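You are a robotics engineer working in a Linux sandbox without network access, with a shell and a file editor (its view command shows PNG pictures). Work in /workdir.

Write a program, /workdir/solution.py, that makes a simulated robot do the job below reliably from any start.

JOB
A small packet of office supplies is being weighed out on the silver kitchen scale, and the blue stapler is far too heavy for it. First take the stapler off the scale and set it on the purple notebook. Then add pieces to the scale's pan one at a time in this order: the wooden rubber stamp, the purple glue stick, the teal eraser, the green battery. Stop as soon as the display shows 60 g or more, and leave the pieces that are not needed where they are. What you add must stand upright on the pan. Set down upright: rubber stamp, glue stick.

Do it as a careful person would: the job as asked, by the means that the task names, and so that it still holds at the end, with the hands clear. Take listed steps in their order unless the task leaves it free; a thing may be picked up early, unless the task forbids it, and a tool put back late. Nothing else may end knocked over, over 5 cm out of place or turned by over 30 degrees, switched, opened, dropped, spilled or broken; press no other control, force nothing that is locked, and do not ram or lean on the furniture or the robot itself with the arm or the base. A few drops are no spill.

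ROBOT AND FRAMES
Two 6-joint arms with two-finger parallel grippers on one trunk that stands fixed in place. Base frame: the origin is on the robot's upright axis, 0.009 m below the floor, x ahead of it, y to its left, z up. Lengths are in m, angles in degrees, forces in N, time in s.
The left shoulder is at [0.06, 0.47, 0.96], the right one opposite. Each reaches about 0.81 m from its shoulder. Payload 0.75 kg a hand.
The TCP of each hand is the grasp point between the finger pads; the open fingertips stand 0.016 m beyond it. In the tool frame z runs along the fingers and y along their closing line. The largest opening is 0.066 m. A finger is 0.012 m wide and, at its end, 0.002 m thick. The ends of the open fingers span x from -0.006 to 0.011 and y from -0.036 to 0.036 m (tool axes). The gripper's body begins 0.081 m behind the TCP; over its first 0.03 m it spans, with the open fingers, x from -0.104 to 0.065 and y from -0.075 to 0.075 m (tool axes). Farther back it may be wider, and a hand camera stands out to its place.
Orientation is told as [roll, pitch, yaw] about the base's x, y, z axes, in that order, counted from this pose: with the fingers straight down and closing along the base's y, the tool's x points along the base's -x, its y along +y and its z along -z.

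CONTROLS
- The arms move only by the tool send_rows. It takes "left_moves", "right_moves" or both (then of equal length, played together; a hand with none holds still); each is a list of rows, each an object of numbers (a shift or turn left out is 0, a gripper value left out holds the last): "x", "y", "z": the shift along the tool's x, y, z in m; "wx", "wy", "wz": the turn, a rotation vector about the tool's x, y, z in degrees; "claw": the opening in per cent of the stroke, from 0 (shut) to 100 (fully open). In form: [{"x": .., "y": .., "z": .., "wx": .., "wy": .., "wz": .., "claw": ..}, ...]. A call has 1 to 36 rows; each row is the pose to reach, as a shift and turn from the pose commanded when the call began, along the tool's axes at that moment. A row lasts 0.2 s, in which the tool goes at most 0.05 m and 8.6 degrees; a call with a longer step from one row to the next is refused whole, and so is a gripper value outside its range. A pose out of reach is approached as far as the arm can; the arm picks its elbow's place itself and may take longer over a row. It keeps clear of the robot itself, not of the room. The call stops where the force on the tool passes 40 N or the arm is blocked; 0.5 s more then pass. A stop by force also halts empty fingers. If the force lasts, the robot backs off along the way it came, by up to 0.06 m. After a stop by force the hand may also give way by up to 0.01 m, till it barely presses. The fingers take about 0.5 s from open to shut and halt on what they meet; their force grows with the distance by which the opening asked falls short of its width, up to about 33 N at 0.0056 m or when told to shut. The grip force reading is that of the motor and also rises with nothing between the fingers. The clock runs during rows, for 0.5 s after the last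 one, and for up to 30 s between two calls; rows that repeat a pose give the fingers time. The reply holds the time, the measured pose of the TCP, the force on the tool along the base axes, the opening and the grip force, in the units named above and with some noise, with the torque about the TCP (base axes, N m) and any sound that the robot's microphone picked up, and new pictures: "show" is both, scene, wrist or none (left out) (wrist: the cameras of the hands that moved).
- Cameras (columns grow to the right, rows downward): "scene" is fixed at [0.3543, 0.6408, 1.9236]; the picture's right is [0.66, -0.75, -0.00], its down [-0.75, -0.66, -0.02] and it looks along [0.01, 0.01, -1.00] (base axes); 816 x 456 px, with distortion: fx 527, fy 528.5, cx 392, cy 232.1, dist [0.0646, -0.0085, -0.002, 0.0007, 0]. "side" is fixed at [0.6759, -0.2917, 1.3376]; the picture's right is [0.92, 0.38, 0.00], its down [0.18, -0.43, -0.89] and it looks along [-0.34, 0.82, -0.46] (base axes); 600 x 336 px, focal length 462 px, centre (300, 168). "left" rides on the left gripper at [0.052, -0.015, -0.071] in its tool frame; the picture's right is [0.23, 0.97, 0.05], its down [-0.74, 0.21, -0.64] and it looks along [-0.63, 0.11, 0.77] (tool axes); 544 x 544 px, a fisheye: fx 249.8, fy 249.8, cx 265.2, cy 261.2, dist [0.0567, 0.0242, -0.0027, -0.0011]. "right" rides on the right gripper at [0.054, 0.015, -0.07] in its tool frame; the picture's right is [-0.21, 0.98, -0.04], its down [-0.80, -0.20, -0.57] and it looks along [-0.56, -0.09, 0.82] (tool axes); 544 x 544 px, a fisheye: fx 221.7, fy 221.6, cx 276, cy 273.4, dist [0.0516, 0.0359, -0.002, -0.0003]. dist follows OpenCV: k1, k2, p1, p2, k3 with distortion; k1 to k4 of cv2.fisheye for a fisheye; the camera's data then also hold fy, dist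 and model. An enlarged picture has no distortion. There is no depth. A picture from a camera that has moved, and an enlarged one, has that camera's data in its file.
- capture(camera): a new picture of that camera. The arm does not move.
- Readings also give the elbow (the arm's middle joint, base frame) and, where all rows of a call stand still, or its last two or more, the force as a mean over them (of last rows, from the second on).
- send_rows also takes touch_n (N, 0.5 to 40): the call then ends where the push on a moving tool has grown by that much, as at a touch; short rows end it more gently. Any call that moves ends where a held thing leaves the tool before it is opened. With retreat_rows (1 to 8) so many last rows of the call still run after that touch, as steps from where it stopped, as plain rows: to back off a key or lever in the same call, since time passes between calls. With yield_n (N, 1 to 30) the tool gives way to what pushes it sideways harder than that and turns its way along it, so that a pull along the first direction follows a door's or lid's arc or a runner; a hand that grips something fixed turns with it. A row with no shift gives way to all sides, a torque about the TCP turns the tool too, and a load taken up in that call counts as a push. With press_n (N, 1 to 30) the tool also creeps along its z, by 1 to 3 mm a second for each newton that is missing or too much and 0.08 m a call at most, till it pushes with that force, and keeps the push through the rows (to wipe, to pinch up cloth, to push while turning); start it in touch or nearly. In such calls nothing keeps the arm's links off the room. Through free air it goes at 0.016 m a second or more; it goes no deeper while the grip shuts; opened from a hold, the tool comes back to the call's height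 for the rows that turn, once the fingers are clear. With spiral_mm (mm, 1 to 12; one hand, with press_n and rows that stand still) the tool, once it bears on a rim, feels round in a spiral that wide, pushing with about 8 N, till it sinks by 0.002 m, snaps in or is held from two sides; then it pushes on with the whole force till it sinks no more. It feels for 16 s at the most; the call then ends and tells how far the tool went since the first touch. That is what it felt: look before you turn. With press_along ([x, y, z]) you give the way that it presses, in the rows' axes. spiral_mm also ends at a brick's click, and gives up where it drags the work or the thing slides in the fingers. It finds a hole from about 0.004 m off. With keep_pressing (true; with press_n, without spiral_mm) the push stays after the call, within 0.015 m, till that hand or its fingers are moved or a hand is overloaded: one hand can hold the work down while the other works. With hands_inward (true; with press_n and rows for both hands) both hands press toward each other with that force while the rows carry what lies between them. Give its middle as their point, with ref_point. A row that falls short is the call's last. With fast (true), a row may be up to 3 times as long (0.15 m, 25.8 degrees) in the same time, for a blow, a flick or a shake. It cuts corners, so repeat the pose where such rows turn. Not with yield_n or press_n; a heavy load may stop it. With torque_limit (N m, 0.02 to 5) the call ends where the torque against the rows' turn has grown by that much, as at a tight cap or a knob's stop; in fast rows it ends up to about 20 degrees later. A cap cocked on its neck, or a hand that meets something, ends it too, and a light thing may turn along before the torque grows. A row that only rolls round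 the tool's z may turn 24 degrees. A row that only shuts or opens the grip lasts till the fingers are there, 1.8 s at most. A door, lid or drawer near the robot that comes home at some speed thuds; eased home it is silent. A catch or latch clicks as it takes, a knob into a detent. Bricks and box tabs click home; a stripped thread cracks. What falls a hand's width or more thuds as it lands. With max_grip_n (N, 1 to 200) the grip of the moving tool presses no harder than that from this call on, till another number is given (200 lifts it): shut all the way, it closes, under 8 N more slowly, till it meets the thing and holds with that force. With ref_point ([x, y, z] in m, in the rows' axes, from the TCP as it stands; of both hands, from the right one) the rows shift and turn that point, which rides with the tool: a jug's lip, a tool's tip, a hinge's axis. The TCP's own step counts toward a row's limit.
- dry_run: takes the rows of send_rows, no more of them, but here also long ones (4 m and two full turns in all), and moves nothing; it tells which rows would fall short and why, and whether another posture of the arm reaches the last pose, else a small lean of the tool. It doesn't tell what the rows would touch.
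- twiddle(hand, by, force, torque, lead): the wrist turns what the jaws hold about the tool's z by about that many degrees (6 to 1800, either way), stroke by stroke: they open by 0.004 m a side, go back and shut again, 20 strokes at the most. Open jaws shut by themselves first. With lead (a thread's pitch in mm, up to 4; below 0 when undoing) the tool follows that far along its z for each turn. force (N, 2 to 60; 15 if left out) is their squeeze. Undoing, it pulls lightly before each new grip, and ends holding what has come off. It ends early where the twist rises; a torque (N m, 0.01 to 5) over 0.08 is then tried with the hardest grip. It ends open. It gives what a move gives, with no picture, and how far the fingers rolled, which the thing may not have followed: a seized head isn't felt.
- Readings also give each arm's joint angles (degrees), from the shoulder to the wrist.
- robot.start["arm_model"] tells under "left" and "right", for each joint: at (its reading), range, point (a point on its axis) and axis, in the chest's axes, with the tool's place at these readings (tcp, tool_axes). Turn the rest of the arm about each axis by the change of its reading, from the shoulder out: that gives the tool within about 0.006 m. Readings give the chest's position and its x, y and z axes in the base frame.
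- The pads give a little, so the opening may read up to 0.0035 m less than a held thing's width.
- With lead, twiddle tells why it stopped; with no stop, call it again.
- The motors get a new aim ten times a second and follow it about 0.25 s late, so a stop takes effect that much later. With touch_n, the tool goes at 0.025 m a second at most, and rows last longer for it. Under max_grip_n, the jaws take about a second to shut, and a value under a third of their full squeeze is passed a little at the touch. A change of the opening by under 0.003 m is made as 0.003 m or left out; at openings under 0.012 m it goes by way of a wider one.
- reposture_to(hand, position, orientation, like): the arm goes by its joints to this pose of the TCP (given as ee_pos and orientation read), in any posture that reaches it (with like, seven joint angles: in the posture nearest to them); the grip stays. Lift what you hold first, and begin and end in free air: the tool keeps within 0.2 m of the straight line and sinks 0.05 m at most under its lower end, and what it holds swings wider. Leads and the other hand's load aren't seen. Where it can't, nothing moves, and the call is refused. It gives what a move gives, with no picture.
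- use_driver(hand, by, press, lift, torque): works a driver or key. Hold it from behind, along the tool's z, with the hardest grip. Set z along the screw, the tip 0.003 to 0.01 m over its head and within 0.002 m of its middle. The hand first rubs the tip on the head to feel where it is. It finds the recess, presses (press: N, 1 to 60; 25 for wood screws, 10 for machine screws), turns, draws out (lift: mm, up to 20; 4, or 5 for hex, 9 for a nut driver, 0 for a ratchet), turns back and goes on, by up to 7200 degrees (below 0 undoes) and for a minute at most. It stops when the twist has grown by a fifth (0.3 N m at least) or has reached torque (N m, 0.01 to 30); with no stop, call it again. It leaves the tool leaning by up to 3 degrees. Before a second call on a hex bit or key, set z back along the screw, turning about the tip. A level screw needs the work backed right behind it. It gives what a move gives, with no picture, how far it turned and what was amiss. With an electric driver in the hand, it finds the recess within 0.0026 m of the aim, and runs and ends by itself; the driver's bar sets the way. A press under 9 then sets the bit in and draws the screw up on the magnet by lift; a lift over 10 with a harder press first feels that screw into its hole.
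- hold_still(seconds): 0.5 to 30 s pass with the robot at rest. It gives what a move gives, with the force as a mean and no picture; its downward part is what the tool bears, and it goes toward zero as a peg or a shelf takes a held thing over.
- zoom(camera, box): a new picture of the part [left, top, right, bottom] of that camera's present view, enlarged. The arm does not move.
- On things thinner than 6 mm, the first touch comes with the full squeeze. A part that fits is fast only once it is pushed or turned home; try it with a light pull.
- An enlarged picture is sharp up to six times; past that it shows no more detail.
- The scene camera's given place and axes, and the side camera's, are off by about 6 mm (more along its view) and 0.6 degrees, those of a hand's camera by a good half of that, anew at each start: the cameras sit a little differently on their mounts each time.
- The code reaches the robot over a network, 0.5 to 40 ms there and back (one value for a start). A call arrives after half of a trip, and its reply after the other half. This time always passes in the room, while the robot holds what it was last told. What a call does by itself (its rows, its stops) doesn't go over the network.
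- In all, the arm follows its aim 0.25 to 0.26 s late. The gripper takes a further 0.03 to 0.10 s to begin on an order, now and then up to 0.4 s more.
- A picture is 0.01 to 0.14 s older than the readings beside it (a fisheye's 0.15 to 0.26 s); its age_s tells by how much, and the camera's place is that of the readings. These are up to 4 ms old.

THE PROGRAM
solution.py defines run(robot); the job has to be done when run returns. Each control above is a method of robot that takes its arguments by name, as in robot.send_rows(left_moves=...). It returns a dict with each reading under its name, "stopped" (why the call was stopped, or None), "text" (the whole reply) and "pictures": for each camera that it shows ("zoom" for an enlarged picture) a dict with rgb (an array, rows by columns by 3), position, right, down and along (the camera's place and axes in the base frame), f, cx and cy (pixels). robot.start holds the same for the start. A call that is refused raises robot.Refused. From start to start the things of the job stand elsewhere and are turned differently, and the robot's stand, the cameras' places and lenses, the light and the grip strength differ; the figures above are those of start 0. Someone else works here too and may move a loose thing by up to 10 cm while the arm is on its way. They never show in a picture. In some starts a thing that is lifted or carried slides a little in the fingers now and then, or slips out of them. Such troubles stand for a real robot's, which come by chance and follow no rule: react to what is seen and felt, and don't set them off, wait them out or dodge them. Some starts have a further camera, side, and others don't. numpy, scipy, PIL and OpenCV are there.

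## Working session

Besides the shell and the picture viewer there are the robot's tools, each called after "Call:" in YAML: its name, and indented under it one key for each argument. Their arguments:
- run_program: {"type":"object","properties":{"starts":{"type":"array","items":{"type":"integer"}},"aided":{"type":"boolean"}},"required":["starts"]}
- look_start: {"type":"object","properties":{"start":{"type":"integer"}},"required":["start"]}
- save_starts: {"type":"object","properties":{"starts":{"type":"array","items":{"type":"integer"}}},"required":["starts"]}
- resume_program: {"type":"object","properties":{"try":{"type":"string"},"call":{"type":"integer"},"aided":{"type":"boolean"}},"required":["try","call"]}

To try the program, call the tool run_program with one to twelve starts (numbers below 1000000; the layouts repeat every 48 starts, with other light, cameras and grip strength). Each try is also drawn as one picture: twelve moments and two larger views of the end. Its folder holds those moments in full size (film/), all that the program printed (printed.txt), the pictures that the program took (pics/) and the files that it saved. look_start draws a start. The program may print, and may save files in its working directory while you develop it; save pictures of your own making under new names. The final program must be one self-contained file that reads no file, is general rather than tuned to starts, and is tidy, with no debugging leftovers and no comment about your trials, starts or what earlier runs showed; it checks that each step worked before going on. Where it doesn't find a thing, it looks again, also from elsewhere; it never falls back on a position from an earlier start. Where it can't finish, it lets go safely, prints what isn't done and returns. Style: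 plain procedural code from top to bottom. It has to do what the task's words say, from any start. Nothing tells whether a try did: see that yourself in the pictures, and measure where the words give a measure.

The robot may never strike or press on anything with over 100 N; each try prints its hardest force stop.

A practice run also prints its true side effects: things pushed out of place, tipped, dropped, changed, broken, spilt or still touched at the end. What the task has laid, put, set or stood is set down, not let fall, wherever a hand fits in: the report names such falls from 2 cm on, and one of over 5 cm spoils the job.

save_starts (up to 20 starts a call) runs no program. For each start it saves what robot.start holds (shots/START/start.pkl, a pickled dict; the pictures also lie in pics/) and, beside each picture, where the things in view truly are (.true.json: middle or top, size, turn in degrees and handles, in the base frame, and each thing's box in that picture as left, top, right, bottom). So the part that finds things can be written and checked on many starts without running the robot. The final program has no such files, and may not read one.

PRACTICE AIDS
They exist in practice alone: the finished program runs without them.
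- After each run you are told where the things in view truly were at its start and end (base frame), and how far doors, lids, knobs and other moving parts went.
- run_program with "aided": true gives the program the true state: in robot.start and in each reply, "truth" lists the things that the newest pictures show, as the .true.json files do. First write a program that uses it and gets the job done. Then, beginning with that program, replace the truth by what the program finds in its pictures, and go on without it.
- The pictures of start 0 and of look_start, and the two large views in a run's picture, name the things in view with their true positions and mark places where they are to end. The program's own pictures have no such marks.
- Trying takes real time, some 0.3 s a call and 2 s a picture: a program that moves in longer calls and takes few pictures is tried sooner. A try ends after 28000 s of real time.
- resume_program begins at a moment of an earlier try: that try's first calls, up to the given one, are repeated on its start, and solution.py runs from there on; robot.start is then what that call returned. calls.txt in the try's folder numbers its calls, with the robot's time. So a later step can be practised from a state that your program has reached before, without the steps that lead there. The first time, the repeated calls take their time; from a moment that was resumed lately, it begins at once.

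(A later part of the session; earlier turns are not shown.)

```bash
cd /workdir; cat > dev.py <<'E'
import pickle, json, glob, numpy as np
def load(i):
    s=pickle.load(open(f'/workdir/shots/{i}/start.pkl','rb'))
    T={}
    for f in sorted(glob.glob(f'/workdir/shots/{i}/pics/*.true.json')):
        for t in json.load(open(f))['things']:
            T.setdefault(t['name'],t)
    return s,T
E
python -c "
from dev import *
names=set()
for i in range(60):
    s,T=load(i); names|=set(T)
    o=f'{i:2d} '
    sh=np.array(s['arm_model']['left']['point'][1][:2]); sr=np.array(s['arm_model']['right']['point'][1][:2])
    for n in ['stapler','notebook','rubber stamp','glue stick','eraser']:
        if n in T:
            c=np.array(T[n]['centre']); o+=f'{n[:3]} {c[0]:.2f} {c[1]:5.2f} y{T[n][\"yaw\"]:4.0f} L{np.linalg.norm(c[:2]-sh):.2f} R{np.linalg.norm(c[:2]-sr):.2f}| '
        else: o+=' '*34
    print(o, sh, T['notebook']['foot_top_z'][0])
print(names)
"
```

```text
 0 sta 0.55  0.79 y -48 L0.58 R1.35| not 0.32  0.92 y  43 L0.52 R1.41| rub 0.27  0.66 y 178 L0.28 R1.15| glu 0.54  0.60 y  84 L0.50 R1.17| era 0.44  0.60 y -53 L0.40 R1.14|  [0.06 0.47] 0.759
 1 sta 0.55 -0.01 y -86 L0.68 R0.67| not 0.42  0.21 y-174 L0.44 R0.77| rub 0.23  0.10 y -15 L0.41 R0.59| glu 0.37 -0.20 y 172 L0.74 R0.42| era 0.34 -0.08 y -53 L0.62 R0.48|  [0.06 0.47] 0.744
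 2 sta 0.52 -0.01 y -90 L0.66 R0.65| not 0.44  0.23 y -11 L0.45 R0.80| rub 0.29  0.11 y  97 L0.43 R0.63| glu 0.39 -0.14 y-132 L0.69 R0.47| era 0.30  0.01 y -63 L0.52 R0.53|  [0.06 0.47] 0.751
 3 sta 0.54 -0.01 y -89 L0.68 R0.67| not 0.43  0.21 y  -5 L0.45 R0.78| rub 0.21  0.01 y -52 L0.49 R0.50| glu 0.37 -0.16 y-110 L0.70 R0.44| era 0.33 -0.06 y-115 L0.60 R0.49|  [0.06 0.47] 0.743
 4 sta 0.66  0.38 y -98 L0.61 R1.04| not 0.58  0.61 y   4 L0.54 R1.20| rub 0.40  0.44 y-131 L0.34 R0.97| glu 0.44  0.18 y 165 L0.48 R0.75| era 0.44  0.37 y -45 L0.39 R0.92|  [0.06 0.47] 0.76
 5 sta 0.54  0.11 y -86 L0.60 R0.75| not 0.40  0.32 y   2 L0.37 R0.86| rub 0.28  0.21 y 150 L0.34 R0.71| glu 0.33 -0.06 y-157 L0.59 R0.50| era 0.34  0.03 y-114 L0.52 R0.57|  [0.06 0.47] 0.755
 6 sta 0.57 -0.02 y-101 L0.71 R0.68| not 0.49  0.21 y  -7 L0.50 R0.81| rub 0.27  0.08 y-174 L0.44 R0.59| glu 0.37 -0.20 y-148 L0.74 R0.41| era 0.34 -0.10 y-103 L0.64 R0.46|  [0.06 0.47] 0.745
 7 sta 0.60  0.41 y-106 L0.54 R1.03| not 0.52  0.66 y  -4 L0.50 R1.22| rub 0.35  0.47 y -56 L0.29 R0.98| glu 0.45  0.26 y-180 L0.44 R0.82| era 0.42  0.36 y-102 L0.37 R0.90|  [0.06 0.47] 0.758
 8 sta 0.52 -0.02 y -99 L0.67 R0.64| not 0.42  0.22 y  -1 L0.44 R0.77| rub 0.28  0.04 y-174 L0.48 R0.56| glu 0.31 -0.21 y -87 L0.72 R0.36| era 0.31 -0.11 y-101 L0.63 R0.44|  [0.06 0.47] 0.756
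 9 sta 0.61 -0.05 y -92 L0.75 R0.69| not 0.51  0.17 y   3 L0.54 R0.79| rub 0.30 -0.02 y-174 L0.54 R0.51| glu 0.51 -0.24 y-148 L0.84 R0.51| era 0.44 -0.16 y-132 L0.74 R0.49|  [0.06 0.47] 0.742
10 sta 0.49  0.04 y -84 L0.61 R0.67| not 0.40  0.27 y   2 L0.40 R0.82| rub 0.24  0.14 y 135 L0.38 R0.64| glu 0.34 -0.08 y 136 L0.62 R0.48| era 0.30 -0.03 y-146 L0.55 R0.50|  [0.06 0.47] 0.753
11 sta 0.52  0.02 y -95 L0.64 R0.67| not 0.40  0.25 y   8 L0.41 R0.80| rub 0.34  0.07 y 129 L0.49 R0.60| glu 0.42 -0.13 y  30 L0.69 R0.50| era 0.33 -0.07 y-117 L0.60 R0.49|  [0.06 0.47] 0.758
12 sta 0.52 -0.03 y -80 L0.68 R0.64| not 0.42  0.18 y   1 L0.47 R0.74| rub 0.34 -0.01 y -70 L0.55 R0.54| glu 0.36 -0.28 y-136 L0.81 R0.35| era 0.29 -0.15 y-112 L0.66 R0.40|  [0.06 0.47] 0.754
13 sta 0.61  0.41 y-102 L0.55 R1.04| not 0.53  0.64 y  -5 L0.50 R1.21| rub 0.44  0.46 y -82 L0.38 R1.00| glu 0.45  0.17 y  89 L0.49 R0.76| era 0.40  0.33 y-101 L0.37 R0.87|  [0.06 0.47] 0.758
14 sta 0.51  0.01 y -98 L0.64 R0.66| not 0.42  0.24 y   4 L0.43 R0.80| rub 0.35  0.08 y-106 L0.49 R0.62| glu 0.39 -0.23 y-129 L0.77 R0.41| era 0.34 -0.07 y -75 L0.60 R0.49|  [0.06 0.47] 0.748
15 sta 0.53 -0.10 y-102 L0.73 R0.60| not 0.44  0.14 y 176 L0.50 R0.72| rub 0.34 -0.04 y -23 L0.58 R0.51| glu 0.32 -0.30 y  13 L0.81 R0.31|                                    [0.06 0.47] 0.756
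16 sta 0.56  0.15 y -54 L0.59 R0.80| not 0.33  0.25 y  45 L0.35 R0.77| rub 0.34 -0.05 y  61 L0.60 R0.50| glu 0.60 -0.19 y-171 L0.85 R0.61| era 0.45 -0.02 y -21 L0.63 R0.59|  [0.06 0.47] 0.742
17 sta 0.50  0.03 y -97 L0.62 R0.67| not 0.38  0.26 y   3 L0.38 R0.79| rub 0.24  0.03 y -17 L0.48 R0.53| glu 0.36 -0.11 y   2 L0.65 R0.46| era 0.27 -0.04 y -86 L0.55 R0.47|  [0.06 0.47] 0.742
18 sta 0.51 -0.09 y -98 L0.72 R0.59| not 0.44  0.16 y -13 L0.49 R0.73| rub 0.24 -0.02 y-124 L0.52 R0.49| glu 0.35 -0.28 y -74 L0.80 R0.34| era 0.29 -0.16 y -53 L0.67 R0.39|  [0.06 0.47] 0.753
19 sta 0.55  0.00 y -91 L0.68 R0.68| not 0.42  0.21 y   8 L0.45 R0.77| rub 0.24  0.06 y 108 L0.45 R0.56| glu 0.36 -0.22 y -79 L0.75 R0.39| era 0.33 -0.14 y-102 L0.67 R0.42|  [0.06 0.47] 0.744
20 sta 0.49  0.03 y -88 L0.62 R0.66| not 0.39  0.29 y 179 L0.38 R0.83| rub 0.25  0.06 y -92 L0.45 R0.57| glu 0.30 -0.15 y -46 L0.66 R0.40| era 0.31 -0.03 y -80 L0.56 R0.51|  [0.06 0.47] 0.758
21 sta 0.47 -0.05 y-101 L0.66 R0.59| not 0.39  0.19 y  -5 L0.43 R0.74| rub 0.30  0.01 y 146 L0.52 R0.54| glu 0.36 -0.29 y -30 L0.82 R0.35| era 0.28 -0.12 y -32 L0.63 R0.41|  [0.06 0.47] 0.749
22 sta 0.54  0.03 y-108 L0.65 R0.69| not 0.44  0.27 y  -6 L0.43 R0.83| rub 0.32  0.16 y -58 L0.40 R0.68| glu 0.47 -0.11 y  30 L0.71 R0.55| era 0.34 -0.06 y -72 L0.60 R0.50|  [0.06 0.47] 0.756
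23 sta 0.52 -0.01 y-107 L0.66 R0.65| not 0.45  0.24 y  -3 L0.45 R0.81| rub 0.23  0.09 y 105 L0.42 R0.58| glu 0.37 -0.13 y-110 L0.68 R0.46| era 0.30 -0.01 y -57 L0.54 R0.52|  [0.06 0.47] 0.74
24 sta 0.52 -0.03 y -82 L0.68 R0.64| not 0.44  0.22 y  -6 L0.46 R0.79| rub 0.29  0.02 y-129 L0.51 R0.54| glu 0.42 -0.16 y -83 L0.73 R0.48| era 0.32 -0.07 y-134 L0.60 R0.48|  [0.06 0.47] 0.755
25 sta 0.53  0.04 y -80 L0.64 R0.69| not 0.41  0.25 y   5 L0.41 R0.80| rub 0.32  0.09 y 118 L0.46 R0.62| glu 0.40 -0.17 y  71 L0.72 R0.45| era 0.34 -0.05 y-112 L0.60 R0.50|  [0.06 0.47] 0.741
26 sta 0.51 -0.04 y -78 L0.68 R0.62| not 0.40  0.18 y   6 L0.45 R0.73| rub 0.22  0.01 y   1 L0.49 R0.50| glu 0.40 -0.20 y  59 L0.75 R0.44| era 0.29 -0.09 y -81 L0.60 R0.45|  [0.06 0.47] 0.749
27 sta 0.58 -0.01 y -95 L0.71 R0.70| not 0.45  0.22 y   2 L0.46 R0.80| rub 0.32  0.03 y 142 L0.51 R0.56| glu 0.48 -0.23 y 153 L0.82 R0.49| era 0.34 -0.12 y -86 L0.65 R0.45|  [0.06 0.47] 0.75
28 sta 0.57 -0.06 y -92 L0.74 R0.66| not 0.46  0.19 y  -5 L0.48 R0.77| rub 0.24 -0.04 y  10 L0.54 R0.47| glu 0.46 -0.22 y -18 L0.80 R0.47| era 0.36 -0.16 y -56 L0.70 R0.43|  [0.06 0.47] 0.74
29 sta 0.60 -0.15 y -79 L0.82 R0.63| not 0.53  0.08 y  -6 L0.61 R0.72| rub 0.33 -0.12 y -46 L0.65 R0.45| glu 0.44 -0.27 y -83 L0.83 R0.43| era 0.38 -0.23 y -84 L0.77 R0.40|  [0.06 0.47] 0.758
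30 sta 0.53 -0.10 y -87 L0.74 R0.60| not 0.45  0.14 y  -5 L0.51 R0.72| rub 0.25 -0.01 y  61 L0.52 R0.50| glu 0.33 -0.31 y -97 L0.83 R0.32| era 0.30 -0.16 y -49 L0.68 R0.39|  [0.06 0.47] 0.747
31 sta 0.54  0.09 y -78 L0.61 R0.74| not 0.41  0.30 y   1 L0.39 R0.84| rub 0.32  0.12 y   2 L0.44 R0.64| glu 0.37 -0.15 y  93 L0.69 R0.45| era 0.32 -0.03 y-117 L0.56 R0.52|  [0.06 0.47] 0.757
32 sta 0.50 -0.01 y -99 L0.65 R0.64| not 0.39  0.23 y   3 L0.41 R0.78| rub 0.28  0.02 y -81 L0.50 R0.53| glu 0.35 -0.15 y -43 L0.69 R0.43| era 0.29 -0.09 y -93 L0.60 R0.45|  [0.06 0.47] 0.748
33 sta 0.53 -0.04 y -99 L0.69 R0.64| not 0.44  0.20 y-167 L0.47 R0.76| rub 0.23  0.08 y  86 L0.42 R0.58| glu 0.38 -0.21 y 163 L0.75 R0.42| era 0.35 -0.12 y -53 L0.65 R0.46|  [0.06 0.47] 0.745
34 sta 0.55 -0.10 y-111 L0.75 R0.61| not 0.46  0.16 y -15 L0.51 R0.74| rub 0.28 -0.03 y  64 L0.54 R0.49| glu 0.35 -0.29 y  96 L0.81 R0.34| era 0.32 -0.12 y-106 L0.65 R0.43|  [0.06 0.47] 0.75
35 sta 0.52 -0.04 y -97 L0.68 R0.63| not 0.41  0.19 y  -8 L0.45 R0.75| rub 0.29 -0.01 y  92 L0.53 R0.52| glu 0.32 -0.23 y -78 L0.75 R0.35| era 0.28 -0.11 y -90 L0.62 R0.42|  [0.06 0.47] 0.741
36 sta 0.62  0.46 y -87 L0.56 R1.08| not 0.52  0.70 y   6 L0.51 R1.26| rub 0.36  0.59 y-167 L0.32 R1.10| glu 0.38  0.30 y  -3 L0.37 R0.83| era 0.40  0.38 y -62 L0.35 R0.91|  [0.06 0.47] 0.759
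37 sta 0.52  0.03 y -84 L0.64 R0.68| not 0.39  0.26 y   1 L0.40 R0.80| rub 0.32  0.08 y  59 L0.47 R0.61| glu 0.44 -0.20 y-163 L0.77 R0.46| era 0.30 -0.11 y -77 L0.63 R0.44|  [0.06 0.47] 0.742
38 sta 0.50 -0.07 y -86 L0.70 R0.60| not 0.43  0.15 y  -7 L0.49 R0.72| rub 0.24  0.02 y  96 L0.48 R0.52| glu 0.40 -0.20 y -18 L0.75 R0.43|                                    [0.06 0.47] 0.75
39 sta 0.54 -0.03 y -85 L0.69 R0.65| not 0.47  0.21 y  -1 L0.48 R0.79| rub 0.25  0.05 y 173 L0.46 R0.55| glu 0.38 -0.16 y-128 L0.71 R0.45| era 0.30 -0.09 y -96 L0.61 R0.44|  [0.06 0.47] 0.755
40 sta 0.51  0.04 y -97 L0.62 R0.68| not 0.40  0.27 y   1 L0.40 R0.81| rub 0.29  0.07 y -58 L0.46 R0.58| glu 0.39 -0.23 y  91 L0.78 R0.41| era 0.31 -0.01 y-123 L0.54 R0.52|  [0.06 0.47] 0.755
41 sta 0.51  0.05 y -82 L0.61 R0.69| not 0.37  0.28 y   5 L0.36 R0.81| rub 0.24  0.04 y-155 L0.47 R0.54| glu 0.35 -0.16 y -46 L0.69 R0.42| era 0.28 -0.07 y-105 L0.59 R0.46|  [0.06 0.47] 0.754
42 sta 0.51  0.03 y-108 L0.62 R0.67| not 0.42  0.27 y  -2 L0.41 R0.82| rub 0.28  0.17 y 174 L0.37 R0.68| glu 0.32 -0.11 y-157 L0.64 R0.44| era 0.30 -0.06 y-135 L0.58 R0.48|  [0.06 0.47] 0.743
43 sta 0.51 -0.03 y -85 L0.67 R0.63| not 0.43  0.20 y  -6 L0.46 R0.77| rub 0.25  0.00 y-159 L0.51 R0.51| glu 0.39 -0.24 y -84 L0.78 R0.40| era 0.28 -0.09 y -79 L0.60 R0.43|  [0.06 0.47] 0.755
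44 sta 0.49 -0.06 y -97 L0.69 R0.59| not 0.39  0.20 y 178 L0.42 R0.74| rub 0.28  0.01 y 131 L0.51 R0.53| glu 0.38 -0.28 y 123 L0.81 R0.38| era 0.29 -0.15 y -95 L0.66 R0.40|  [0.06 0.47] 0.752
45 sta 0.51 -0.03 y-101 L0.67 R0.63| not 0.44  0.20 y  -2 L0.47 R0.78| rub 0.24  0.01 y  82 L0.49 R0.52| glu 0.33 -0.24 y-172 L0.76 R0.36| era 0.32 -0.11 y -95 L0.63 R0.45|  [0.06 0.47] 0.754
46 sta 0.51  0.04 y -93 L0.62 R0.68| not 0.37  0.26 y  14 L0.38 R0.79| rub 0.33  0.07 y-178 L0.48 R0.60| glu 0.37 -0.21 y-121 L0.75 R0.40| era 0.30 -0.03 y -48 L0.56 R0.50|  [0.06 0.47] 0.742
47 sta 0.52 -0.01 y -78 L0.66 R0.64| not 0.40  0.21 y   3 L0.43 R0.76| rub 0.27  0.05 y -36 L0.47 R0.56| glu 0.32 -0.17 y 122 L0.70 R0.40| era 0.30 -0.07 y -83 L0.59 R0.47|  [0.06 0.47] 0.74
48 sta 0.55  0.79 y -48 L0.58 R1.35| not 0.32  0.92 y  43 L0.52 R1.41| rub 0.27  0.66 y 178 L0.28 R1.15| glu 0.54  0.60 y  84 L0.50 R1.17| era 0.44  0.60 y -53 L0.40 R1.14|  [0.06 0.47] 0.759
49 sta 0.55 -0.01 y -86 L0.68 R0.67| not 0.42  0.21 y-174 L0.44 R0.77| rub 0.23  0.10 y -15 L0.41 R0.59| glu 0.37 -0.20 y 172 L0.74 R0.42| era 0.34 -0.08 y -53 L0.62 R0.48|  [0.06 0.47] 0.744
50 sta 0.52 -0.01 y -90 L0.66 R0.65| not 0.44  0.23 y -11 L0.45 R0.80| rub 0.29  0.11 y  97 L0.43 R0.63| glu 0.39 -0.14 y-132 L0.69 R0.47| era 0.30  0.01 y -63 L0.52 R0.53|  [0.06 0.47] 0.751
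51 sta 0.54 -0.01 y -89 L0.68 R0.67| not 0.43  0.21 y  -5 L0.45 R0.78| rub 0.21  0.01 y -52 L0.49 R0.50| glu 0.37 -0.16 y-110 L0.70 R0.44| era 0.33 -0.06 y-115 L0.60 R0.49|  [0.06 0.47] 0.743
52 sta 0.66  0.38 y -98 L0.61 R1.04| not 0.58  0.61 y   4 L0.54 R1.20| rub 0.40  0.44 y-131 L0.34 R0.97| glu 0.44  0.18 y 165 L0.48 R0.75| era 0.44  0.37 y -45 L0.39 R0.92|  [0.06 0.47] 0.76
53 sta 0.54  0.11 y -86 L0.60 R0.75| not 0.40  0.32 y   2 L0.37 R0.86| rub 0.28  0.21 y 150 L0.34 R0.71| glu 0.33 -0.06 y-157 L0.59 R0.50| era 0.34  0.03 y-114 L0.52 R0.57|  [0.06 0.47] 0.755
54 sta 0.57 -0.02 y-101 L0.71 R0.68| not 0.49  0.21 y  -7 L0.50 R0.81| rub 0.27  0.08 y-174 L0.44 R0.59| glu 0.37 -0.20 y-148 L0.74 R0.41| era 0.34 -0.10 y-103 L0.64 R0.46|  [0.06 0.47] 0.745
55 sta 0.60  0.41 y-106 L0.54 R1.03| not 0.52  0.66 y  -4 L0.50 R1.22| rub 0.35  0.47 y -56 L0.29 R0.98| glu 0.45  0.26 y-180 L0.44 R0.82| era 0.42  0.36 y-102 L0.37 R0.90|  [0.06 0.47] 0.758
56 sta 0.52 -0.02 y -99 L0.67 R0.64| not 0.42  0.22 y  -1 L0.44 R0.77| rub 0.28  0.04 y-174 L0.48 R0.56| glu 0.31 -0.21 y -87 L0.72 R0.36| era 0.31 -0.11 y-101 L0.63 R0.44|  [0.06 0.47] 0.756
57 sta 0.61 -0.05 y -92 L0.75 R0.69| not 0.51  0.17 y   3 L0.54 R0.79| rub 0.30 -0.02 y-174 L0.54 R0.51| glu 0.51 -0.24 y-148 L0.84 R0.51| era 0.44 -0.16 y-132 L0.74 R0.49|  [0.06 0.47] 0.742
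58 sta 0.49  0.04 y -84 L0.61 R0.67| not 0.40  0.27 y   2 L0.40 R0.82| rub 0.24  0.14 y 135 L0.38 R0.64| glu 0.34 -0.08 y 136 L0.62 R0.48| era 0.30 -0.03 y-146 L0.55 R0.50|  [0.06 0.47] 0.753
59 sta 0.52  0.02 y -95 L0.64 R0.67| not 0.40  0.25 y   8 L0.41 R0.80| rub 0.34  0.07 y 129 L0.49 R0.60| glu 0.42 -0.13 y  30 L0.69 R0.50| era 0.33 -0.07 y-117 L0.60 R0.49|  [0.06 0.47] 0.758
{'punch pins', 'kitchen scale', 'punch lever', 'battery', 'zero key', 'kitchen scale pan', 'glue stick', 'marker', 'document', 'rubber stamp', 'clear key', 'two key', 'equals key', 'hole punch', 'marker cap', 'one key', 'notebook', 'kitchen scale tare button', 'stapler arm', 'plus key', 'four key', 'eraser', 'stapler'}
```

```bash
cd /workdir; sleep 1; python -c "
from dev import *
np.set_printoptions(precision=2,suppress=True,linewidth=200)
for i in range(60):
    s,T=load(i)
    p=s['pictures']['scene']
    print(i,p['position'],p['along'],round(p['f']),np.array(s['left_ee_pos']),np.round(s['left_orientation']),np.array(s['right_ee_pos']),np.round(s['right_orientation']),'side' in s['pictures'])
"
```

```text
0 [0.35 0.64 1.92] [ 0.01  0.01 -1.  ] 527 [0.37 0.47 1.02] [0. 1. 0.] [0.35 0.02 0.96] [-1.  0.  0.] True
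1 [ 0.1  -0.16  1.69] [ 0.22  0.28 -0.93] 599 [0.38 0.17 0.99] [0. 0. 0.] [ 0.38 -0.17  0.97] [-1.  1.  0.] True
2 [0.51 0.2  1.71] [-0.2  -0.17 -0.96] 617 [0.31 0.16 1.07] [0. 0. 0.] [ 0.33 -0.14  1.01] [-0.  0.  0.] True
3 [-0.03  0.09  1.69] [ 0.38 -0.02 -0.92] 444 [0.38 0.18 1.01] [1. 0. 0.] [ 0.34 -0.11  1.03] [-1.  0.  0.] True
4 [0.58 0.56 1.74] [-0.12 -0.24 -0.96] 441 [0.31 0.44 1.02] [ 0.  0. -0.] [0.29 0.04 0.96] [-1.  0.  0.] True
5 [0.12 0.11 1.71] [ 0.23  0.05 -0.97] 502 [0.41 0.36 0.98] [ 0.  1. -0.] [ 0.35 -0.04  0.95] [-1.  0.  0.] True
6 [ 0.55 -0.19  1.68] [-0.21  0.26 -0.94] 533 [0.37 0.2  1.04] [1. 1. 0.] [ 0.32 -0.14  1.03] [-1.  0.  0.] True
7 [0.69 0.34 1.74] [-0.3   0.05 -0.95] 564 [0.32 0.39 1.02] [0. 1. 0.] [0.29 0.05 0.96] [-1.  0.  0.] True
8 [ 0.65 -0.13  2.02] [-0.27  0.14 -0.95] 611 [0.34 0.11 1.  ] [1. 0. 0.] [ 0.34 -0.11  1.03] [-0.  0.  0.] True
9 [0.44 0.05 1.74] [-0.11 -0.12 -0.99] 475 [0.27 0.11 1.07] [ 1.  0. -0.] [ 0.4  -0.2   0.99] [-0.  1.  0.] True
10 [0.37 0.3  1.73] [-0.07 -0.19 -0.98] 629 [0.35 0.22 1.01] [0. 1. 0.] [ 0.28 -0.06  1.04] [-0.  0.  0.] True
11 [0.5  0.11 1.71] [-0.22 -0.03 -0.97] 551 [0.38 0.17 0.98] [0. 0. 0.] [ 0.33 -0.13  0.98] [-1.  0.  0.] True
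12 [0.51 0.1  2.05] [-0.15 -0.11 -0.98] 611 [0.33 0.12 1.04] [1. 1. 0.] [ 0.27 -0.11  1.07] [-1.  0.  0.] True
13 [0.77 0.25 1.73] [-0.35  0.1  -0.93] 629 [0.35 0.48 1.05] [0. 1. 0.] [0.29 0.02 0.96] [-1.  0.  0.] True
14 [0.54 0.04 1.69] [-0.25 -0.   -0.97] 554 [0.32 0.16 1.06] [ 1.  0. -0.] [ 0.28 -0.08  1.08] [-1.  0.  0.] True
15 [ 0.33 -0.23  1.68] [ 0.    0.22 -0.97] 515 [0.34 0.1  1.02] [0. 0. 0.] [ 0.46 -0.29  1.  ] [-0.  1.  0.] True
16 [0.5  0.27 1.66] [-0.18 -0.27 -0.95] 520 [0.49 0.34 0.98] [ 0.  1. -0.] [ 0.28 -0.06  1.04] [-1.  0.  0.] True
17 [0.23 0.18 1.74] [ 0.01 -0.17 -0.99] 500 [0.38 0.25 0.97] [0. 0. 0.] [ 0.33 -0.12  1.01] [-1.  0.  0.] True
18 [0.07 0.18 1.69] [ 0.31 -0.21 -0.93] 493 [0.4  0.13 0.98] [1. 1. 0.] [ 0.34 -0.24  1.04] [-0.  0. -0.] True
19 [0.04 0.09 1.7 ] [ 0.31 -0.05 -0.95] 454 [0.37 0.19 0.99] [0. 1. 0.] [ 0.32 -0.14  1.02] [-1.  0.  0.] True
20 [-0.04  0.08  1.67] [ 0.39  0.03 -0.92] 496 [0.37 0.25 1.08] [ 0.  1. -0.] [ 0.34 -0.11  1.03] [-1.  0.  0.] True
21 [0.08 0.08 1.68] [ 0.28 -0.09 -0.96] 560 [0.33 0.12 1.03] [ 1.  0. -0.] [ 0.38 -0.17  0.98] [-0.  1.  0.] True
22 [0.61 0.15 1.71] [-0.32 -0.07 -0.94] 547 [0.35 0.23 1.08] [ 0.  0. -0.] [ 0.34 -0.09  0.99] [-1.  0.  0.] True
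23 [ 0.04 -0.08  1.7 ] [ 0.28  0.16 -0.95] 572 [0.42 0.25 1.01] [ 0.  1. -0.] [ 0.34 -0.1   1.02] [-1.  1.  0.] True
24 [0.71 0.33 2.  ] [-0.32 -0.25 -0.91] 611 [0.27 0.1  1.08] [ 0.  0. -0.] [ 0.38 -0.18  0.98] [-1.  1.  0.] True
25 [0.07 0.23 1.64] [ 0.37 -0.17 -0.91] 552 [0.48 0.33 0.97] [0. 1. 0.] [ 0.4  -0.11  0.97] [-1.  1.  0.] True
26 [0.32 0.14 1.74] [-0.04 -0.1  -0.99] 605 [0.32 0.14 1.  ] [1. 0. 0.] [ 0.39 -0.22  1.02] [-0.  1.  0.] True
27 [0.67 0.13 1.67] [-0.37 -0.14 -0.92] 523 [0.34 0.11 0.99] [1. 0. 0.] [ 0.37 -0.2   1.  ] [-0.  0.  0.] True
28 [0.41 0.17 1.74] [-0.07 -0.19 -0.98] 576 [0.35 0.08 0.99] [1. 0. 0.] [ 0.32 -0.16  1.05] [-0.  0.  0.] True
29 [ 0.52 -0.1   1.75] [-0.12  0.07 -0.99] 492 [0.35 0.07 1.01] [1. 0. 0.] [ 0.35 -0.23  1.05] [-0.  0. -0.] True
30 [0.63 0.03 1.67] [-0.38 -0.09 -0.92] 534 [0.28 0.08 1.07] [1. 0. 0.] [ 0.31 -0.17  1.07] [-0.  1.  0.] True
31 [0.48 0.02 1.7 ] [-0.16  0.11 -0.98] 528 [0.48 0.31 0.98] [ 0.  1. -0.] [ 0.35 -0.05  0.99] [-1.  1.  0.] True
32 [ 0.13 -0.11  1.7 ] [ 0.19  0.18 -0.96] 617 [0.33 0.13 1.02] [ 1.  0. -0.] [ 0.32 -0.14  0.99] [-0.  1.  0.] True
33 [ 0.31 -0.2   1.72] [-0.03  0.24 -0.97] 605 [0.32 0.15 1.05] [1. 0. 0.] [ 0.33 -0.12  1.04] [-0.  0.  0.] True
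34 [ 0.2  -0.21  1.72] [ 0.16  0.25 -0.95] 571 [0.35 0.07 0.98] [ 1.  0. -0.] [ 0.36 -0.29  1.06] [-0.  0.  0.] True
35 [-0.04 -0.09  2.  ] [ 0.3   0.09 -0.95] 629 [0.34 0.09 1.01] [ 1.  0. -0.] [ 0.38 -0.18  1.  ] [-0.  1.  0.] True
36 [0.51 0.35 1.81] [-0.02  0.18 -0.98] 605 [0.37 0.42 1.07] [0. 1. 0.] [0.35 0.   0.96] [-1.  0.  0.] True
37 [ 0.41 -0.11  1.68] [-0.1   0.18 -0.98] 480 [0.42 0.23 1.01] [ 0.  1. -0.] [ 0.33 -0.13  1.06] [-1.  0.  0.] True
38 [0.42 0.14 2.07] [-0.09 -0.11 -0.99] 617 [0.35 0.08 1.  ] [1. 0. 0.] [ 0.46 -0.29  0.97] [-0.  1.  0.] True
39 [0.38 0.14 1.76] [-0.07 -0.16 -0.99] 489 [0.33 0.13 1.03] [1. 0. 0.] [ 0.34 -0.11  1.02] [-1.  0. -0.] True
40 [0.65 0.25 2.01] [-0.29 -0.18 -0.94] 605 [0.36 0.21 1.  ] [1. 1. 0.] [ 0.34 -0.1   0.99] [-1.  0.  0.] True
41 [ 0.21 -0.06  1.72] [ 0.11  0.19 -0.98] 596 [0.39 0.27 1.04] [ 0.  0. -0.] [ 0.28 -0.06  0.96] [-1.  0.  0.] True
42 [0.05 0.02 1.68] [ 0.31  0.1  -0.94] 569 [0.4  0.31 1.01] [ 0.  0. -0.] [ 0.35 -0.07  0.96] [-1.  1.  0.] True
43 [ 0.21 -0.26  2.04] [ 0.06  0.25 -0.97] 617 [0.34 0.11 1.03] [0. 1. 0.] [ 0.33 -0.14  1.01] [-1.  0.  0.] True
44 [0.21 0.07 1.71] [ 0.14 -0.05 -0.99] 483 [0.27 0.11 1.07] [1. 0. 0.] [ 0.4  -0.22  0.98] [-0.  1.  0.] True
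45 [ 0.57 -0.03  1.68] [-0.32  0.07 -0.94] 480 [0.33 0.13 1.06] [ 1.  0. -0.] [ 0.27 -0.12  1.07] [-1.  0. -0.] True
46 [0.11 0.24 2.02] [ 0.18 -0.14 -0.97] 617 [0.32 0.16 1.05] [1. 0. 0.] [ 0.39 -0.15  0.97] [-1.  0.  0.] True
47 [0.01 0.2  1.66] [ 0.38 -0.16 -0.91] 523 [0.38 0.18 1.01] [0. 1. 0.] [ 0.33 -0.12  1.05] [-0.  0.  0.] True
48 [0.33 0.17 1.85] [ 0.02  0.51 -0.86] 617 [0.17 0.81 1.05] [-1.  0.  0.] [0.35 0.01 0.96] [-1.  0.  0.] True
49 [0.37 0.01 1.74] [-0.1   0.04 -0.99] 462 [0.37 0.19 1.01] [ 0.  0. -0.] [ 0.32 -0.15  1.03] [-1.  0.  0.] True
50 [ 0.07 -0.08  1.67] [ 0.31  0.18 -0.93] 623 [0.38 0.17 0.99] [0. 1. 0.] [ 0.38 -0.17  0.97] [-0.  1.  0.] True
51 [0.4  0.32 2.06] [-0.07 -0.19 -0.98] 617 [0.36 0.21 0.98] [ 1.  0. -0.] [ 0.42 -0.21  0.99] [-1.  1.  0.] True
52 [0.64 0.27 1.76] [-0.21  0.07 -0.97] 593 [0.32 0.46 1.09] [ 0.  0. -0.] [ 0.35 -0.    0.96] [-1.  0.  0.] True
53 [0.02 0.14 1.68] [ 0.37  0.01 -0.93] 478 [0.45 0.36 0.99] [ 0.  1. -0.] [ 0.35 -0.06  1.02] [-1.  0.  0.] True
54 [ 0.44 -0.17  1.71] [-0.13  0.21 -0.97] 566 [0.33 0.14 1.02] [ 1.  0. -0.] [ 0.33 -0.14  1.01] [-1.  0.  0.] True
55 [0.64 0.32 1.77] [-0.25  0.04 -0.97] 590 [0.36 0.46 1.02] [0. 0. 0.] [0.29 0.02 0.96] [-1.  0.  0.] True
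56 [0.25 0.17 2.08] [ 0.03 -0.1  -0.99] 605 [0.34 0.11 1.02] [ 1.  0. -0.] [ 0.36 -0.2   1.01] [-0.  1.  0.] True
57 [ 0.37 -0.12  1.73] [-0.02  0.12 -0.99] 577 [0.34 0.11 0.98] [ 1.  1. -0.] [ 0.32 -0.14  1.05] [-1.  0.  0.] True
58 [0.18 0.13 1.74] [ 0.11 -0.   -0.99] 478 [0.4  0.28 1.05] [0. 1. 0.] [ 0.35 -0.07  1.03] [-1.  0.  0.] True
59 [0.58 0.32 1.66] [-0.3  -0.3  -0.91] 605 [0.41 0.23 1.  ] [0. 0. 0.] [ 0.34 -0.1   0.98] [-1.  0.  0.] True
```

```bash
cd /workdir; python -c "
from dev import *
np.set_printoptions(precision=3,suppress=True,linewidth=200)
import collections
S=collections.defaultdict(list)
for i in range(60):
    s,T=load(i)
    for n,t in T.items():
        if 'size' in t: S[n].append(t['size']+[t.get('tilt',0)])
    if 'battery' in T: print(i,T['battery'])
for n,v in S.items():
    v=np.array(v); print(n,len(v),v.min(0),v.max(0))
for i in range(48):
    s,T=load(i)
    k=T['kitchen scale']; a=np.radians(k['yaw']); R=np.array([[np.cos(a),np.sin(a)],[-np.sin(a),np.cos(a)]])
    o=''
    for n in ['stapler','kitchen scale pan','kitchen scale tare button','notebook','rubber stamp','glue stick','eraser','hole punch']:
        if n in T:
            c=np.array(T[n].get('centre',T[n].get('top')))
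            o+=f' {n[-6:]} {R@(c[:2]-k[\"centre\"][:2])}'+(f' {(T[n][\"yaw\"]-k[\"yaw\"]+180)%360-180:4.0f}' if n=='stapler' else '')
    print(i,o)
"
```

```text
1 {'name': 'battery', 'centre': [0.592, -0.169, 0.751], 'size': [0.014, 0.014, 0.05], 'yaw': -62.0, 'tilt': 90, 'foot_top_z': [0.743, 0.759]}
2 {'name': 'battery', 'centre': [0.512, -0.136, 0.758], 'size': [0.014, 0.014, 0.05], 'yaw': -89.0, 'tilt': 90, 'foot_top_z': [0.75, 0.766], 'box': [93, 232, 104, 253]}
3 {'name': 'battery', 'centre': [0.565, -0.175, 0.75], 'size': [0.014, 0.014, 0.05], 'yaw': -131.0, 'tilt': 90, 'foot_top_z': [0.742, 0.758], 'box': [78, 211, 92, 231]}
4 {'name': 'battery', 'centre': [0.608, 0.219, 0.767], 'size': [0.014, 0.014, 0.05], 'yaw': -121.0, 'tilt': 90, 'foot_top_z': [0.759, 0.775]}
5 {'name': 'battery', 'centre': [0.503, -0.058, 0.762], 'size': [0.014, 0.014, 0.05], 'yaw': -98.0, 'tilt': 90, 'foot_top_z': [0.754, 0.77], 'box': [12, 193, 31, 227]}
6 {'name': 'battery', 'centre': [0.567, -0.165, 0.752], 'size': [0.014, 0.014, 0.05], 'yaw': -79.0, 'tilt': 90, 'foot_top_z': [0.744, 0.76], 'box': [34, 212, 52, 235]}
7 {'name': 'battery', 'centre': [0.551, 0.253, 0.765], 'size': [0.014, 0.014, 0.05], 'yaw': -82.0, 'tilt': 90, 'foot_top_z': [0.757, 0.773]}
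8 {'name': 'battery', 'centre': [0.517, -0.17, 0.763], 'size': [0.014, 0.014, 0.05], 'yaw': -134.0, 'tilt': 90, 'foot_top_z': [0.755, 0.771], 'box': [100, 225, 120, 245]}
9 {'name': 'battery', 'centre': [0.652, -0.28, 0.749], 'size': [0.014, 0.014, 0.05], 'yaw': -62.0, 'tilt': 90, 'foot_top_z': [0.741, 0.757]}
10 {'name': 'battery', 'centre': [0.549, -0.129, 0.76], 'size': [0.014, 0.014, 0.05], 'yaw': -110.0, 'tilt': 90, 'foot_top_z': [0.752, 0.768], 'box': [93, 198, 101, 208]}
11 {'name': 'battery', 'centre': [0.509, -0.109, 0.765], 'size': [0.014, 0.014, 0.05], 'yaw': -59.0, 'tilt': 90, 'foot_top_z': [0.757, 0.773], 'box': [61, 198, 86, 225]}
12 {'name': 'battery', 'centre': [0.45, -0.232, 0.761], 'size': [0.014, 0.014, 0.05], 'yaw': -52.0, 'tilt': 90, 'foot_top_z': [0.753, 0.769], 'box': [78, 197, 106, 226]}
13 {'name': 'battery', 'centre': [0.529, 0.219, 0.765], 'size': [0.014, 0.014, 0.05], 'yaw': -66.0, 'tilt': 90, 'foot_top_z': [0.757, 0.773], 'box': [102, 199, 126, 229]}
14 {'name': 'battery', 'centre': [0.478, -0.166, 0.755], 'size': [0.014, 0.014, 0.05], 'yaw': -134.0, 'tilt': 90, 'foot_top_z': [0.747, 0.763], 'box': [69, 214, 87, 235]}
15 {'name': 'battery', 'centre': [0.497, -0.22, 0.763], 'size': [0.014, 0.014, 0.05], 'yaw': -123.0, 'tilt': 90, 'foot_top_z': [0.755, 0.771], 'box': [59, 244, 75, 270]}
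17 {'name': 'battery', 'centre': [0.523, -0.127, 0.749], 'size': [0.014, 0.014, 0.05], 'yaw': -144.0, 'tilt': 90, 'foot_top_z': [0.741, 0.757], 'box': [39, 184, 59, 206]}
18 {'name': 'battery', 'centre': [0.434, -0.251, 0.76], 'size': [0.014, 0.014, 0.05], 'yaw': -146.0, 'tilt': 90, 'foot_top_z': [0.752, 0.768], 'box': [34, 158, 57, 184]}
19 {'name': 'battery', 'centre': [0.586, -0.147, 0.751], 'size': [0.014, 0.014, 0.05], 'yaw': -103.0, 'tilt': 90, 'foot_top_z': [0.743, 0.759], 'box': [65, 213, 74, 227]}
20 {'name': 'battery', 'centre': [0.511, -0.167, 0.765], 'size': [0.014, 0.014, 0.05], 'yaw': -110.0, 'tilt': 90, 'foot_top_z': [0.757, 0.773], 'box': [12, 171, 24, 199]}
21 {'name': 'battery', 'centre': [0.508, -0.179, 0.756], 'size': [0.014, 0.014, 0.05], 'yaw': -90.0, 'tilt': 90, 'foot_top_z': [0.748, 0.764], 'box': [113, 175, 129, 204]}
22 {'name': 'battery', 'centre': [0.529, -0.154, 0.763], 'size': [0.014, 0.014, 0.05], 'yaw': -105.0, 'tilt': 90, 'foot_top_z': [0.755, 0.771], 'box': [67, 202, 77, 224]}
23 {'name': 'battery', 'centre': [0.534, -0.2, 0.747], 'size': [0.014, 0.014, 0.05], 'yaw': -97.0, 'tilt': 90, 'foot_top_z': [0.739, 0.755], 'box': [17, 176, 35, 209]}
24 {'name': 'battery', 'centre': [0.472, -0.215, 0.762], 'size': [0.014, 0.014, 0.05], 'yaw': -108.0, 'tilt': 90, 'foot_top_z': [0.754, 0.77], 'box': [93, 193, 101, 217]}
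25 {'name': 'battery', 'centre': [0.465, -0.141, 0.748], 'size': [0.014, 0.014, 0.05], 'yaw': -113.0, 'tilt': 90, 'foot_top_z': [0.74, 0.756], 'box': [15, 110, 40, 151]}
26 {'name': 'battery', 'centre': [0.581, -0.187, 0.756], 'size': [0.014, 0.014, 0.05], 'yaw': -72.0, 'tilt': 90, 'foot_top_z': [0.748, 0.764]}
27 {'name': 'battery', 'centre': [0.602, -0.198, 0.757], 'size': [0.014, 0.014, 0.05], 'yaw': -103.0, 'tilt': 90, 'foot_top_z': [0.749, 0.765]}
28 {'name': 'battery', 'centre': [0.568, -0.182, 0.747], 'size': [0.014, 0.014, 0.05], 'yaw': -106.0, 'tilt': 90, 'foot_top_z': [0.739, 0.755]}
29 {'name': 'battery', 'centre': [0.568, -0.307, 0.765], 'size': [0.014, 0.014, 0.05], 'yaw': -107.0, 'tilt': 90, 'foot_top_z': [0.757, 0.773], 'box': [76, 265, 84, 280]}
30 {'name': 'battery', 'centre': [0.549, -0.26, 0.754], 'size': [0.014, 0.014, 0.05], 'yaw': -54.0, 'tilt': 90, 'foot_top_z': [0.746, 0.762]}
31 {'name': 'battery', 'centre': [0.568, -0.09, 0.764], 'size': [0.014, 0.014, 0.05], 'yaw': -111.0, 'tilt': 90, 'foot_top_z': [0.756, 0.772], 'box': [42, 127, 60, 161]}
32 {'name': 'battery', 'centre': [0.458, -0.188, 0.755], 'size': [0.014, 0.014, 0.05], 'yaw': -112.0, 'tilt': 90, 'foot_top_z': [0.747, 0.763], 'box': [76, 206, 88, 234]}
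33 {'name': 'battery', 'centre': [0.483, -0.216, 0.752], 'size': [0.014, 0.014, 0.05], 'yaw': -65.0, 'tilt': 90, 'foot_top_z': [0.744, 0.76], 'box': [61, 191, 82, 222]}
34 {'name': 'battery', 'centre': [0.437, -0.278, 0.757], 'size': [0.014, 0.014, 0.05], 'yaw': -74.0, 'tilt': 90, 'foot_top_z': [0.749, 0.765], 'box': [61, 186, 88, 221]}
35 {'name': 'battery', 'centre': [0.458, -0.172, 0.748], 'size': [0.014, 0.014, 0.05], 'yaw': -114.0, 'tilt': 90, 'foot_top_z': [0.74, 0.756], 'box': [76, 181, 92, 211]}
36 {'name': 'battery', 'centre': [0.554, 0.297, 0.766], 'size': [0.014, 0.014, 0.05], 'yaw': -102.0, 'tilt': 90, 'foot_top_z': [0.758, 0.774]}
37 {'name': 'battery', 'centre': [0.546, -0.113, 0.749], 'size': [0.014, 0.014, 0.05], 'yaw': -96.0, 'tilt': 90, 'foot_top_z': [0.741, 0.757], 'box': [75, 163, 89, 194]}
38 {'name': 'battery', 'centre': [0.424, -0.263, 0.757], 'size': [0.014, 0.014, 0.05], 'yaw': -102.0, 'tilt': 90, 'foot_top_z': [0.749, 0.765], 'box': [44, 143, 64, 181]}
39 {'name': 'battery', 'centre': [0.566, -0.159, 0.762], 'size': [0.014, 0.014, 0.05], 'yaw': -72.0, 'tilt': 90, 'foot_top_z': [0.754, 0.77]}
40 {'name': 'battery', 'centre': [0.457, -0.089, 0.762], 'size': [0.014, 0.014, 0.05], 'yaw': -103.0, 'tilt': 90, 'foot_top_z': [0.754, 0.77], 'box': [63, 197, 80, 230]}
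41 {'name': 'battery', 'centre': [0.465, -0.11, 0.761], 'size': [0.014, 0.014, 0.05], 'yaw': -137.0, 'tilt': 90, 'foot_top_z': [0.753, 0.769], 'box': [32, 171, 51, 197]}
42 {'name': 'battery', 'centre': [0.449, -0.123, 0.75], 'size': [0.014, 0.014, 0.05], 'yaw': -89.0, 'tilt': 90, 'foot_top_z': [0.742, 0.758], 'box': [-15, 130, 9, 170]}
43 {'name': 'battery', 'centre': [0.44, -0.203, 0.762], 'size': [0.014, 0.014, 0.05], 'yaw': -99.0, 'tilt': 90, 'foot_top_z': [0.754, 0.77], 'box': [76, 184, 90, 214]}
44 {'name': 'battery', 'centre': [0.433, -0.193, 0.759], 'size': [0.014, 0.014, 0.05], 'yaw': -126.0, 'tilt': 90, 'foot_top_z': [0.751, 0.767], 'box': [66, 193, 83, 218]}
45 {'name': 'battery', 'centre': [0.548, -0.195, 0.761], 'size': [0.014, 0.014, 0.05], 'yaw': -97.0, 'tilt': 90, 'foot_top_z': [0.753, 0.769], 'box': [49, 205, 60, 231]}
46 {'name': 'battery', 'centre': [0.527, -0.121, 0.749], 'size': [0.014, 0.014, 0.05], 'yaw': -66.0, 'tilt': 90, 'foot_top_z': [0.741, 0.757], 'box': [81, 207, 92, 218]}
47 {'name': 'battery', 'centre': [0.51, -0.176, 0.747], 'size': [0.014, 0.014, 0.05], 'yaw': -55.0, 'tilt': 90, 'foot_top_z': [0.739, 0.755], 'box': [49, 164, 79, 199]}
49 {'name': 'battery', 'centre': [0.592, -0.169, 0.751], 'size': [0.014, 0.014, 0.05], 'yaw': -62.0, 'tilt': 90, 'foot_top_z': [0.743, 0.759]}
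50 {'name': 'battery', 'centre': [0.512, -0.136, 0.758], 'size': [0.014, 0.014, 0.05], 'yaw': -89.0, 'tilt': 90, 'foot_top_z': [0.75, 0.766], 'box': [60, 202, 82, 238]}
51 {'name': 'battery', 'centre': [0.565, -0.175, 0.75], 'size': [0.014, 0.014, 0.05], 'yaw': -131.0, 'tilt': 90, 'foot_top_z': [0.742, 0.758], 'box': [49, 255, 58, 263]}
52 {'name': 'battery', 'centre': [0.607, 0.219, 0.767], 'size': [0.014, 0.014, 0.05], 'yaw': -121.0, 'tilt': 90, 'foot_top_z': [0.759, 0.775]}
53 {'name': 'battery', 'centre': [0.503, -0.058, 0.762], 'size': [0.014, 0.014, 0.05], 'yaw': -98.0, 'tilt': 90, 'foot_top_z': [0.754, 0.77], 'box': [-8, 154, 17, 196]}
54 {'name': 'battery', 'centre': [0.567, -0.165, 0.752], 'size': [0.014, 0.014, 0.05], 'yaw': -79.0, 'tilt': 90, 'foot_top_z': [0.744, 0.76]}
55 {'name': 'battery', 'centre': [0.551, 0.253, 0.765], 'size': [0.014, 0.014, 0.05], 'yaw': -82.0, 'tilt': 90, 'foot_top_z': [0.757, 0.773], 'box': [99, 225, 111, 240]}
56 {'name': 'battery', 'centre': [0.517, -0.17, 0.763], 'size': [0.014, 0.014, 0.05], 'yaw': -134.0, 'tilt': 90, 'foot_top_z': [0.755, 0.771], 'box': [110, 252, 120, 258]}
58 {'name': 'battery', 'centre': [0.549, -0.129, 0.76], 'size': [0.014, 0.014, 0.05], 'yaw': -110.0, 'tilt': 90, 'foot_top_z': [0.752, 0.768], 'box': [70, 203, 81, 227]}
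59 {'name': 'battery', 'centre': [0.509, -0.109, 0.765], 'size': [0.014, 0.014, 0.05], 'yaw': -59.0, 'tilt': 90, 'foot_top_z': [0.757, 0.773], 'box': [26, 204, 53, 239]}
stapler 60 [0.038 0.15  0.032 0.   ] [0.038 0.15  0.032 0.   ]
notebook 60 [0.155 0.21  0.013 0.   ] [0.155 0.21  0.013 0.   ]
rubber stamp 60 [0.062 0.032 0.078 0.   ] [0.062 0.032 0.078 0.   ]
kitchen scale pan 59 [0.146 0.14  0.   ] [0.146 0.14  0.   ]
glue stick 60 [0.025 0.024 0.097 0.   ] [0.025 0.024 0.097 0.   ]
eraser 58 [0.062 0.022 0.012 0.   ] [0.062 0.022 0.012 0.   ]
kitchen scale 56 [0.17  0.22  0.018 0.   ] [0.17  0.22  0.018 0.   ]
hole punch 58 [0.116 0.104 0.047 0.   ] [0.116 0.104 0.047 0.   ]
battery 56 [ 0.014  0.014  0.05  90.   ] [ 0.014  0.014  0.05  90.   ]
marker 1 [ 0.014  0.014  0.119 90.   ] [ 0.014  0.014  0.119 90.   ]
marker cap 1 [ 0.015  0.017  0.038 90.   ] [ 0.015  0.017  0.038 90.   ]
0  tapler [-0.     0.018]    0 le pan [-0.     0.018] button [ 0.055 -0.086] tebook [-0.247 -0.063]  stamp [-0.088 -0.274]  stick [ 0.139 -0.114] eraser [ 0.068 -0.185]  punch [ 0.294 -0.024]
1  tapler [-0.001  0.018]    0 le pan [-0.001  0.018] button [ 0.054 -0.086] tebook [-0.224 -0.099]  stamp [-0.128 -0.291]  stick [ 0.177 -0.17 ] eraser [ 0.059 -0.2  ]  punch [ 0.268 -0.033]
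2  tapler [0.    0.018]    0 le pan [0.    0.018] button [ 0.055 -0.086] tebook [-0.241 -0.063]  stamp [-0.12  -0.208]  stick [ 0.132 -0.11 ] eraser [-0.013 -0.2  ]  punch [ 0.273 -0.048]
3  tapler [0.    0.018]    0 le pan [0.    0.018] button [ 0.054 -0.087] tebook [-0.224 -0.089]  stamp [-0.022 -0.31 ]  stick [ 0.143 -0.161] eraser [ 0.048 -0.196]  punch [ 0.257 -0.008]
4  tapler [0.    0.018]    0 le pan [0.    0.018] button [ 0.055 -0.086] tebook [-0.223 -0.095]  stamp [-0.026 -0.248]  stick [ 0.226 -0.167] eraser [ 0.041 -0.198]  punch [0.281 0.014]
5  tapler [0.    0.017]    0 le pan [0.    0.017] button [ 0.055 -0.087] tebook [-0.222 -0.101]  stamp [-0.116 -0.236]  stick [ 0.15  -0.196] eraser [ 0.067 -0.181]  punch [0.279 0.017]
6  tapler [0.001 0.017]    0 le pan [0.001 0.017] button [ 0.055 -0.086] tebook [-0.217 -0.105]  stamp [-0.048 -0.299]  stick [ 0.211 -0.147] eraser [ 0.123 -0.197]  punch [ 0.281 -0.004]
7  tapler [0.    0.018]    0 le pan [0.    0.018] button [ 0.055 -0.086] tebook [-0.219 -0.128]  stamp [ 0.014 -0.241]  stick [ 0.189 -0.087] eraser [ 0.104 -0.145]  punch [0.268 0.008]
8  tapler [0.    0.018]    0 le pan [0.    0.018] button [ 0.055 -0.086] tebook [-0.221 -0.119]  stamp [-0.031 -0.229]  stick [ 0.213 -0.161] eraser [ 0.115 -0.176]  punch [ 0.279 -0.015]
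9  tapler [0.    0.018]    0 le pan [0.    0.018] button [ 0.055 -0.086] tebook [-0.218 -0.085]  stamp [-0.02  -0.293]  stick [ 0.194 -0.07 ] eraser [ 0.117 -0.148]  punch [ 0.311 -0.033]
10  tapler [-0.     0.018]    0 le pan [-0.     0.018] button [ 0.055 -0.086] tebook [-0.243 -0.046]  stamp [-0.128 -0.217]  stick [ 0.101 -0.147] eraser [ 0.046 -0.181]  punch [ 0.27 -0.05]
11  tapler [0.    0.018]    0 le pan [0.    0.018] button [ 0.055 -0.087] tebook [-0.218 -0.116]  stamp [-0.025 -0.165]  stick [ 0.159 -0.069] eraser [ 0.105 -0.158]  punch [0.273 0.033]
12  tapler [0.    0.018]    0 le pan [0.    0.018] button [ 0.055 -0.086] tebook [-0.223 -0.04 ]  stamp [-0.056 -0.154]  stick [ 0.223 -0.187] eraser [ 0.078 -0.225]  punch [ 0.296 -0.081]
13  tapler [0.    0.017]    0 le pan [0.    0.017] button [ 0.056 -0.086] tebook [-0.207 -0.107]  stamp [-0.008 -0.162]  stick [ 0.264 -0.088] eraser [ 0.122 -0.169]  punch [0.304 0.057]
14  tapler [-0.001  0.018]    0 le pan [-0.001  0.018] button [ 0.055 -0.086] tebook [-0.214 -0.104]  stamp [-0.041 -0.147]  stick [ 0.258 -0.072] eraser [ 0.103 -0.141]  punch [0.284 0.066]Traceback (most recent call last):
  File "<string>", line 15, in <module>
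    k=T['kitchen scale']; a=np.radians(k['yaw']); R=np.array([[np.cos(a),np.sin(a)],[-np.sin(a),np.cos(a)]])
      ~^^^^^^^^^^^^^^^^^
KeyError: 'kitchen scale'
```

Call:
look_start:
  start: 1

```text
clock: 0.0
left_ee_pos: [0.3811, 0.1726, 0.986]
left_orientation: [0.5, 0.5, 0.0]
left_contact_force: [1.0, -1.1, -1.1]
left_torque: [0.02, 0.02, -0.02]
left_opening: 0.0659
left_grip_force: 0.1
left_joint angles: [42.8, 16.7, 0.0, 81.8, 0.0, 82.2, 42.7]
left_elbow: [0.1651, 0.372, 1.2297]
right_ee_pos: [0.3824, -0.1675, 0.9686]
right_orientation: [-0.6, 0.6, 0.1]
right_contact_force: [0.5, 0.0, 0.3]
right_torque: [0.01, -0.06, 0.0]
right_opening: 0.0659
right_grip_force: 0.0
right_joint angles: [43.2, 18.3, 0.0, 82.8, -0.1, 79.8, 43.1]
right_elbow: [0.1701, -0.367, 1.2262]
chest position: [-0.0001, -0.0, 0.96]
chest axes: [[1.0, 0.0, 0.0], [0.0, 1.0, 0.0], [0.0, 0.0, 1.0]]
pictures: runs/004_start1/pics/000_scene.png, runs/004_start1/pics/000_right.png, runs/004_start1/pics/000_left.png, runs/004_start1/pics/000_side.png
```

```bash
cd /workdir; python -c "
import cv2,numpy as np
d='runs/004_start1/pics/000_'
a,b,c,e=[cv2.imread(d+n+'.png') for n in ['scene','side','left','right']]
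W=1416
o=np.zeros((1000,W,3),np.uint8); o[:456,:816]=a; o[:336,816:]=b; o[456:,:544]=c; o[456:,544:1088]=e
cv2.imwrite('tmp/a.png',o)
ims=[cv2.imread(f'shots/{i}/pics/000_side.png') for i in range(1,13)]
cv2.imwrite('tmp/b.png',(255*(np.vstack([np.hstack(ims[i:i+3]) for i in range(0,12,3)])/255.)**.7).astype(np.uint8))
"
```

```text
(no output)
```

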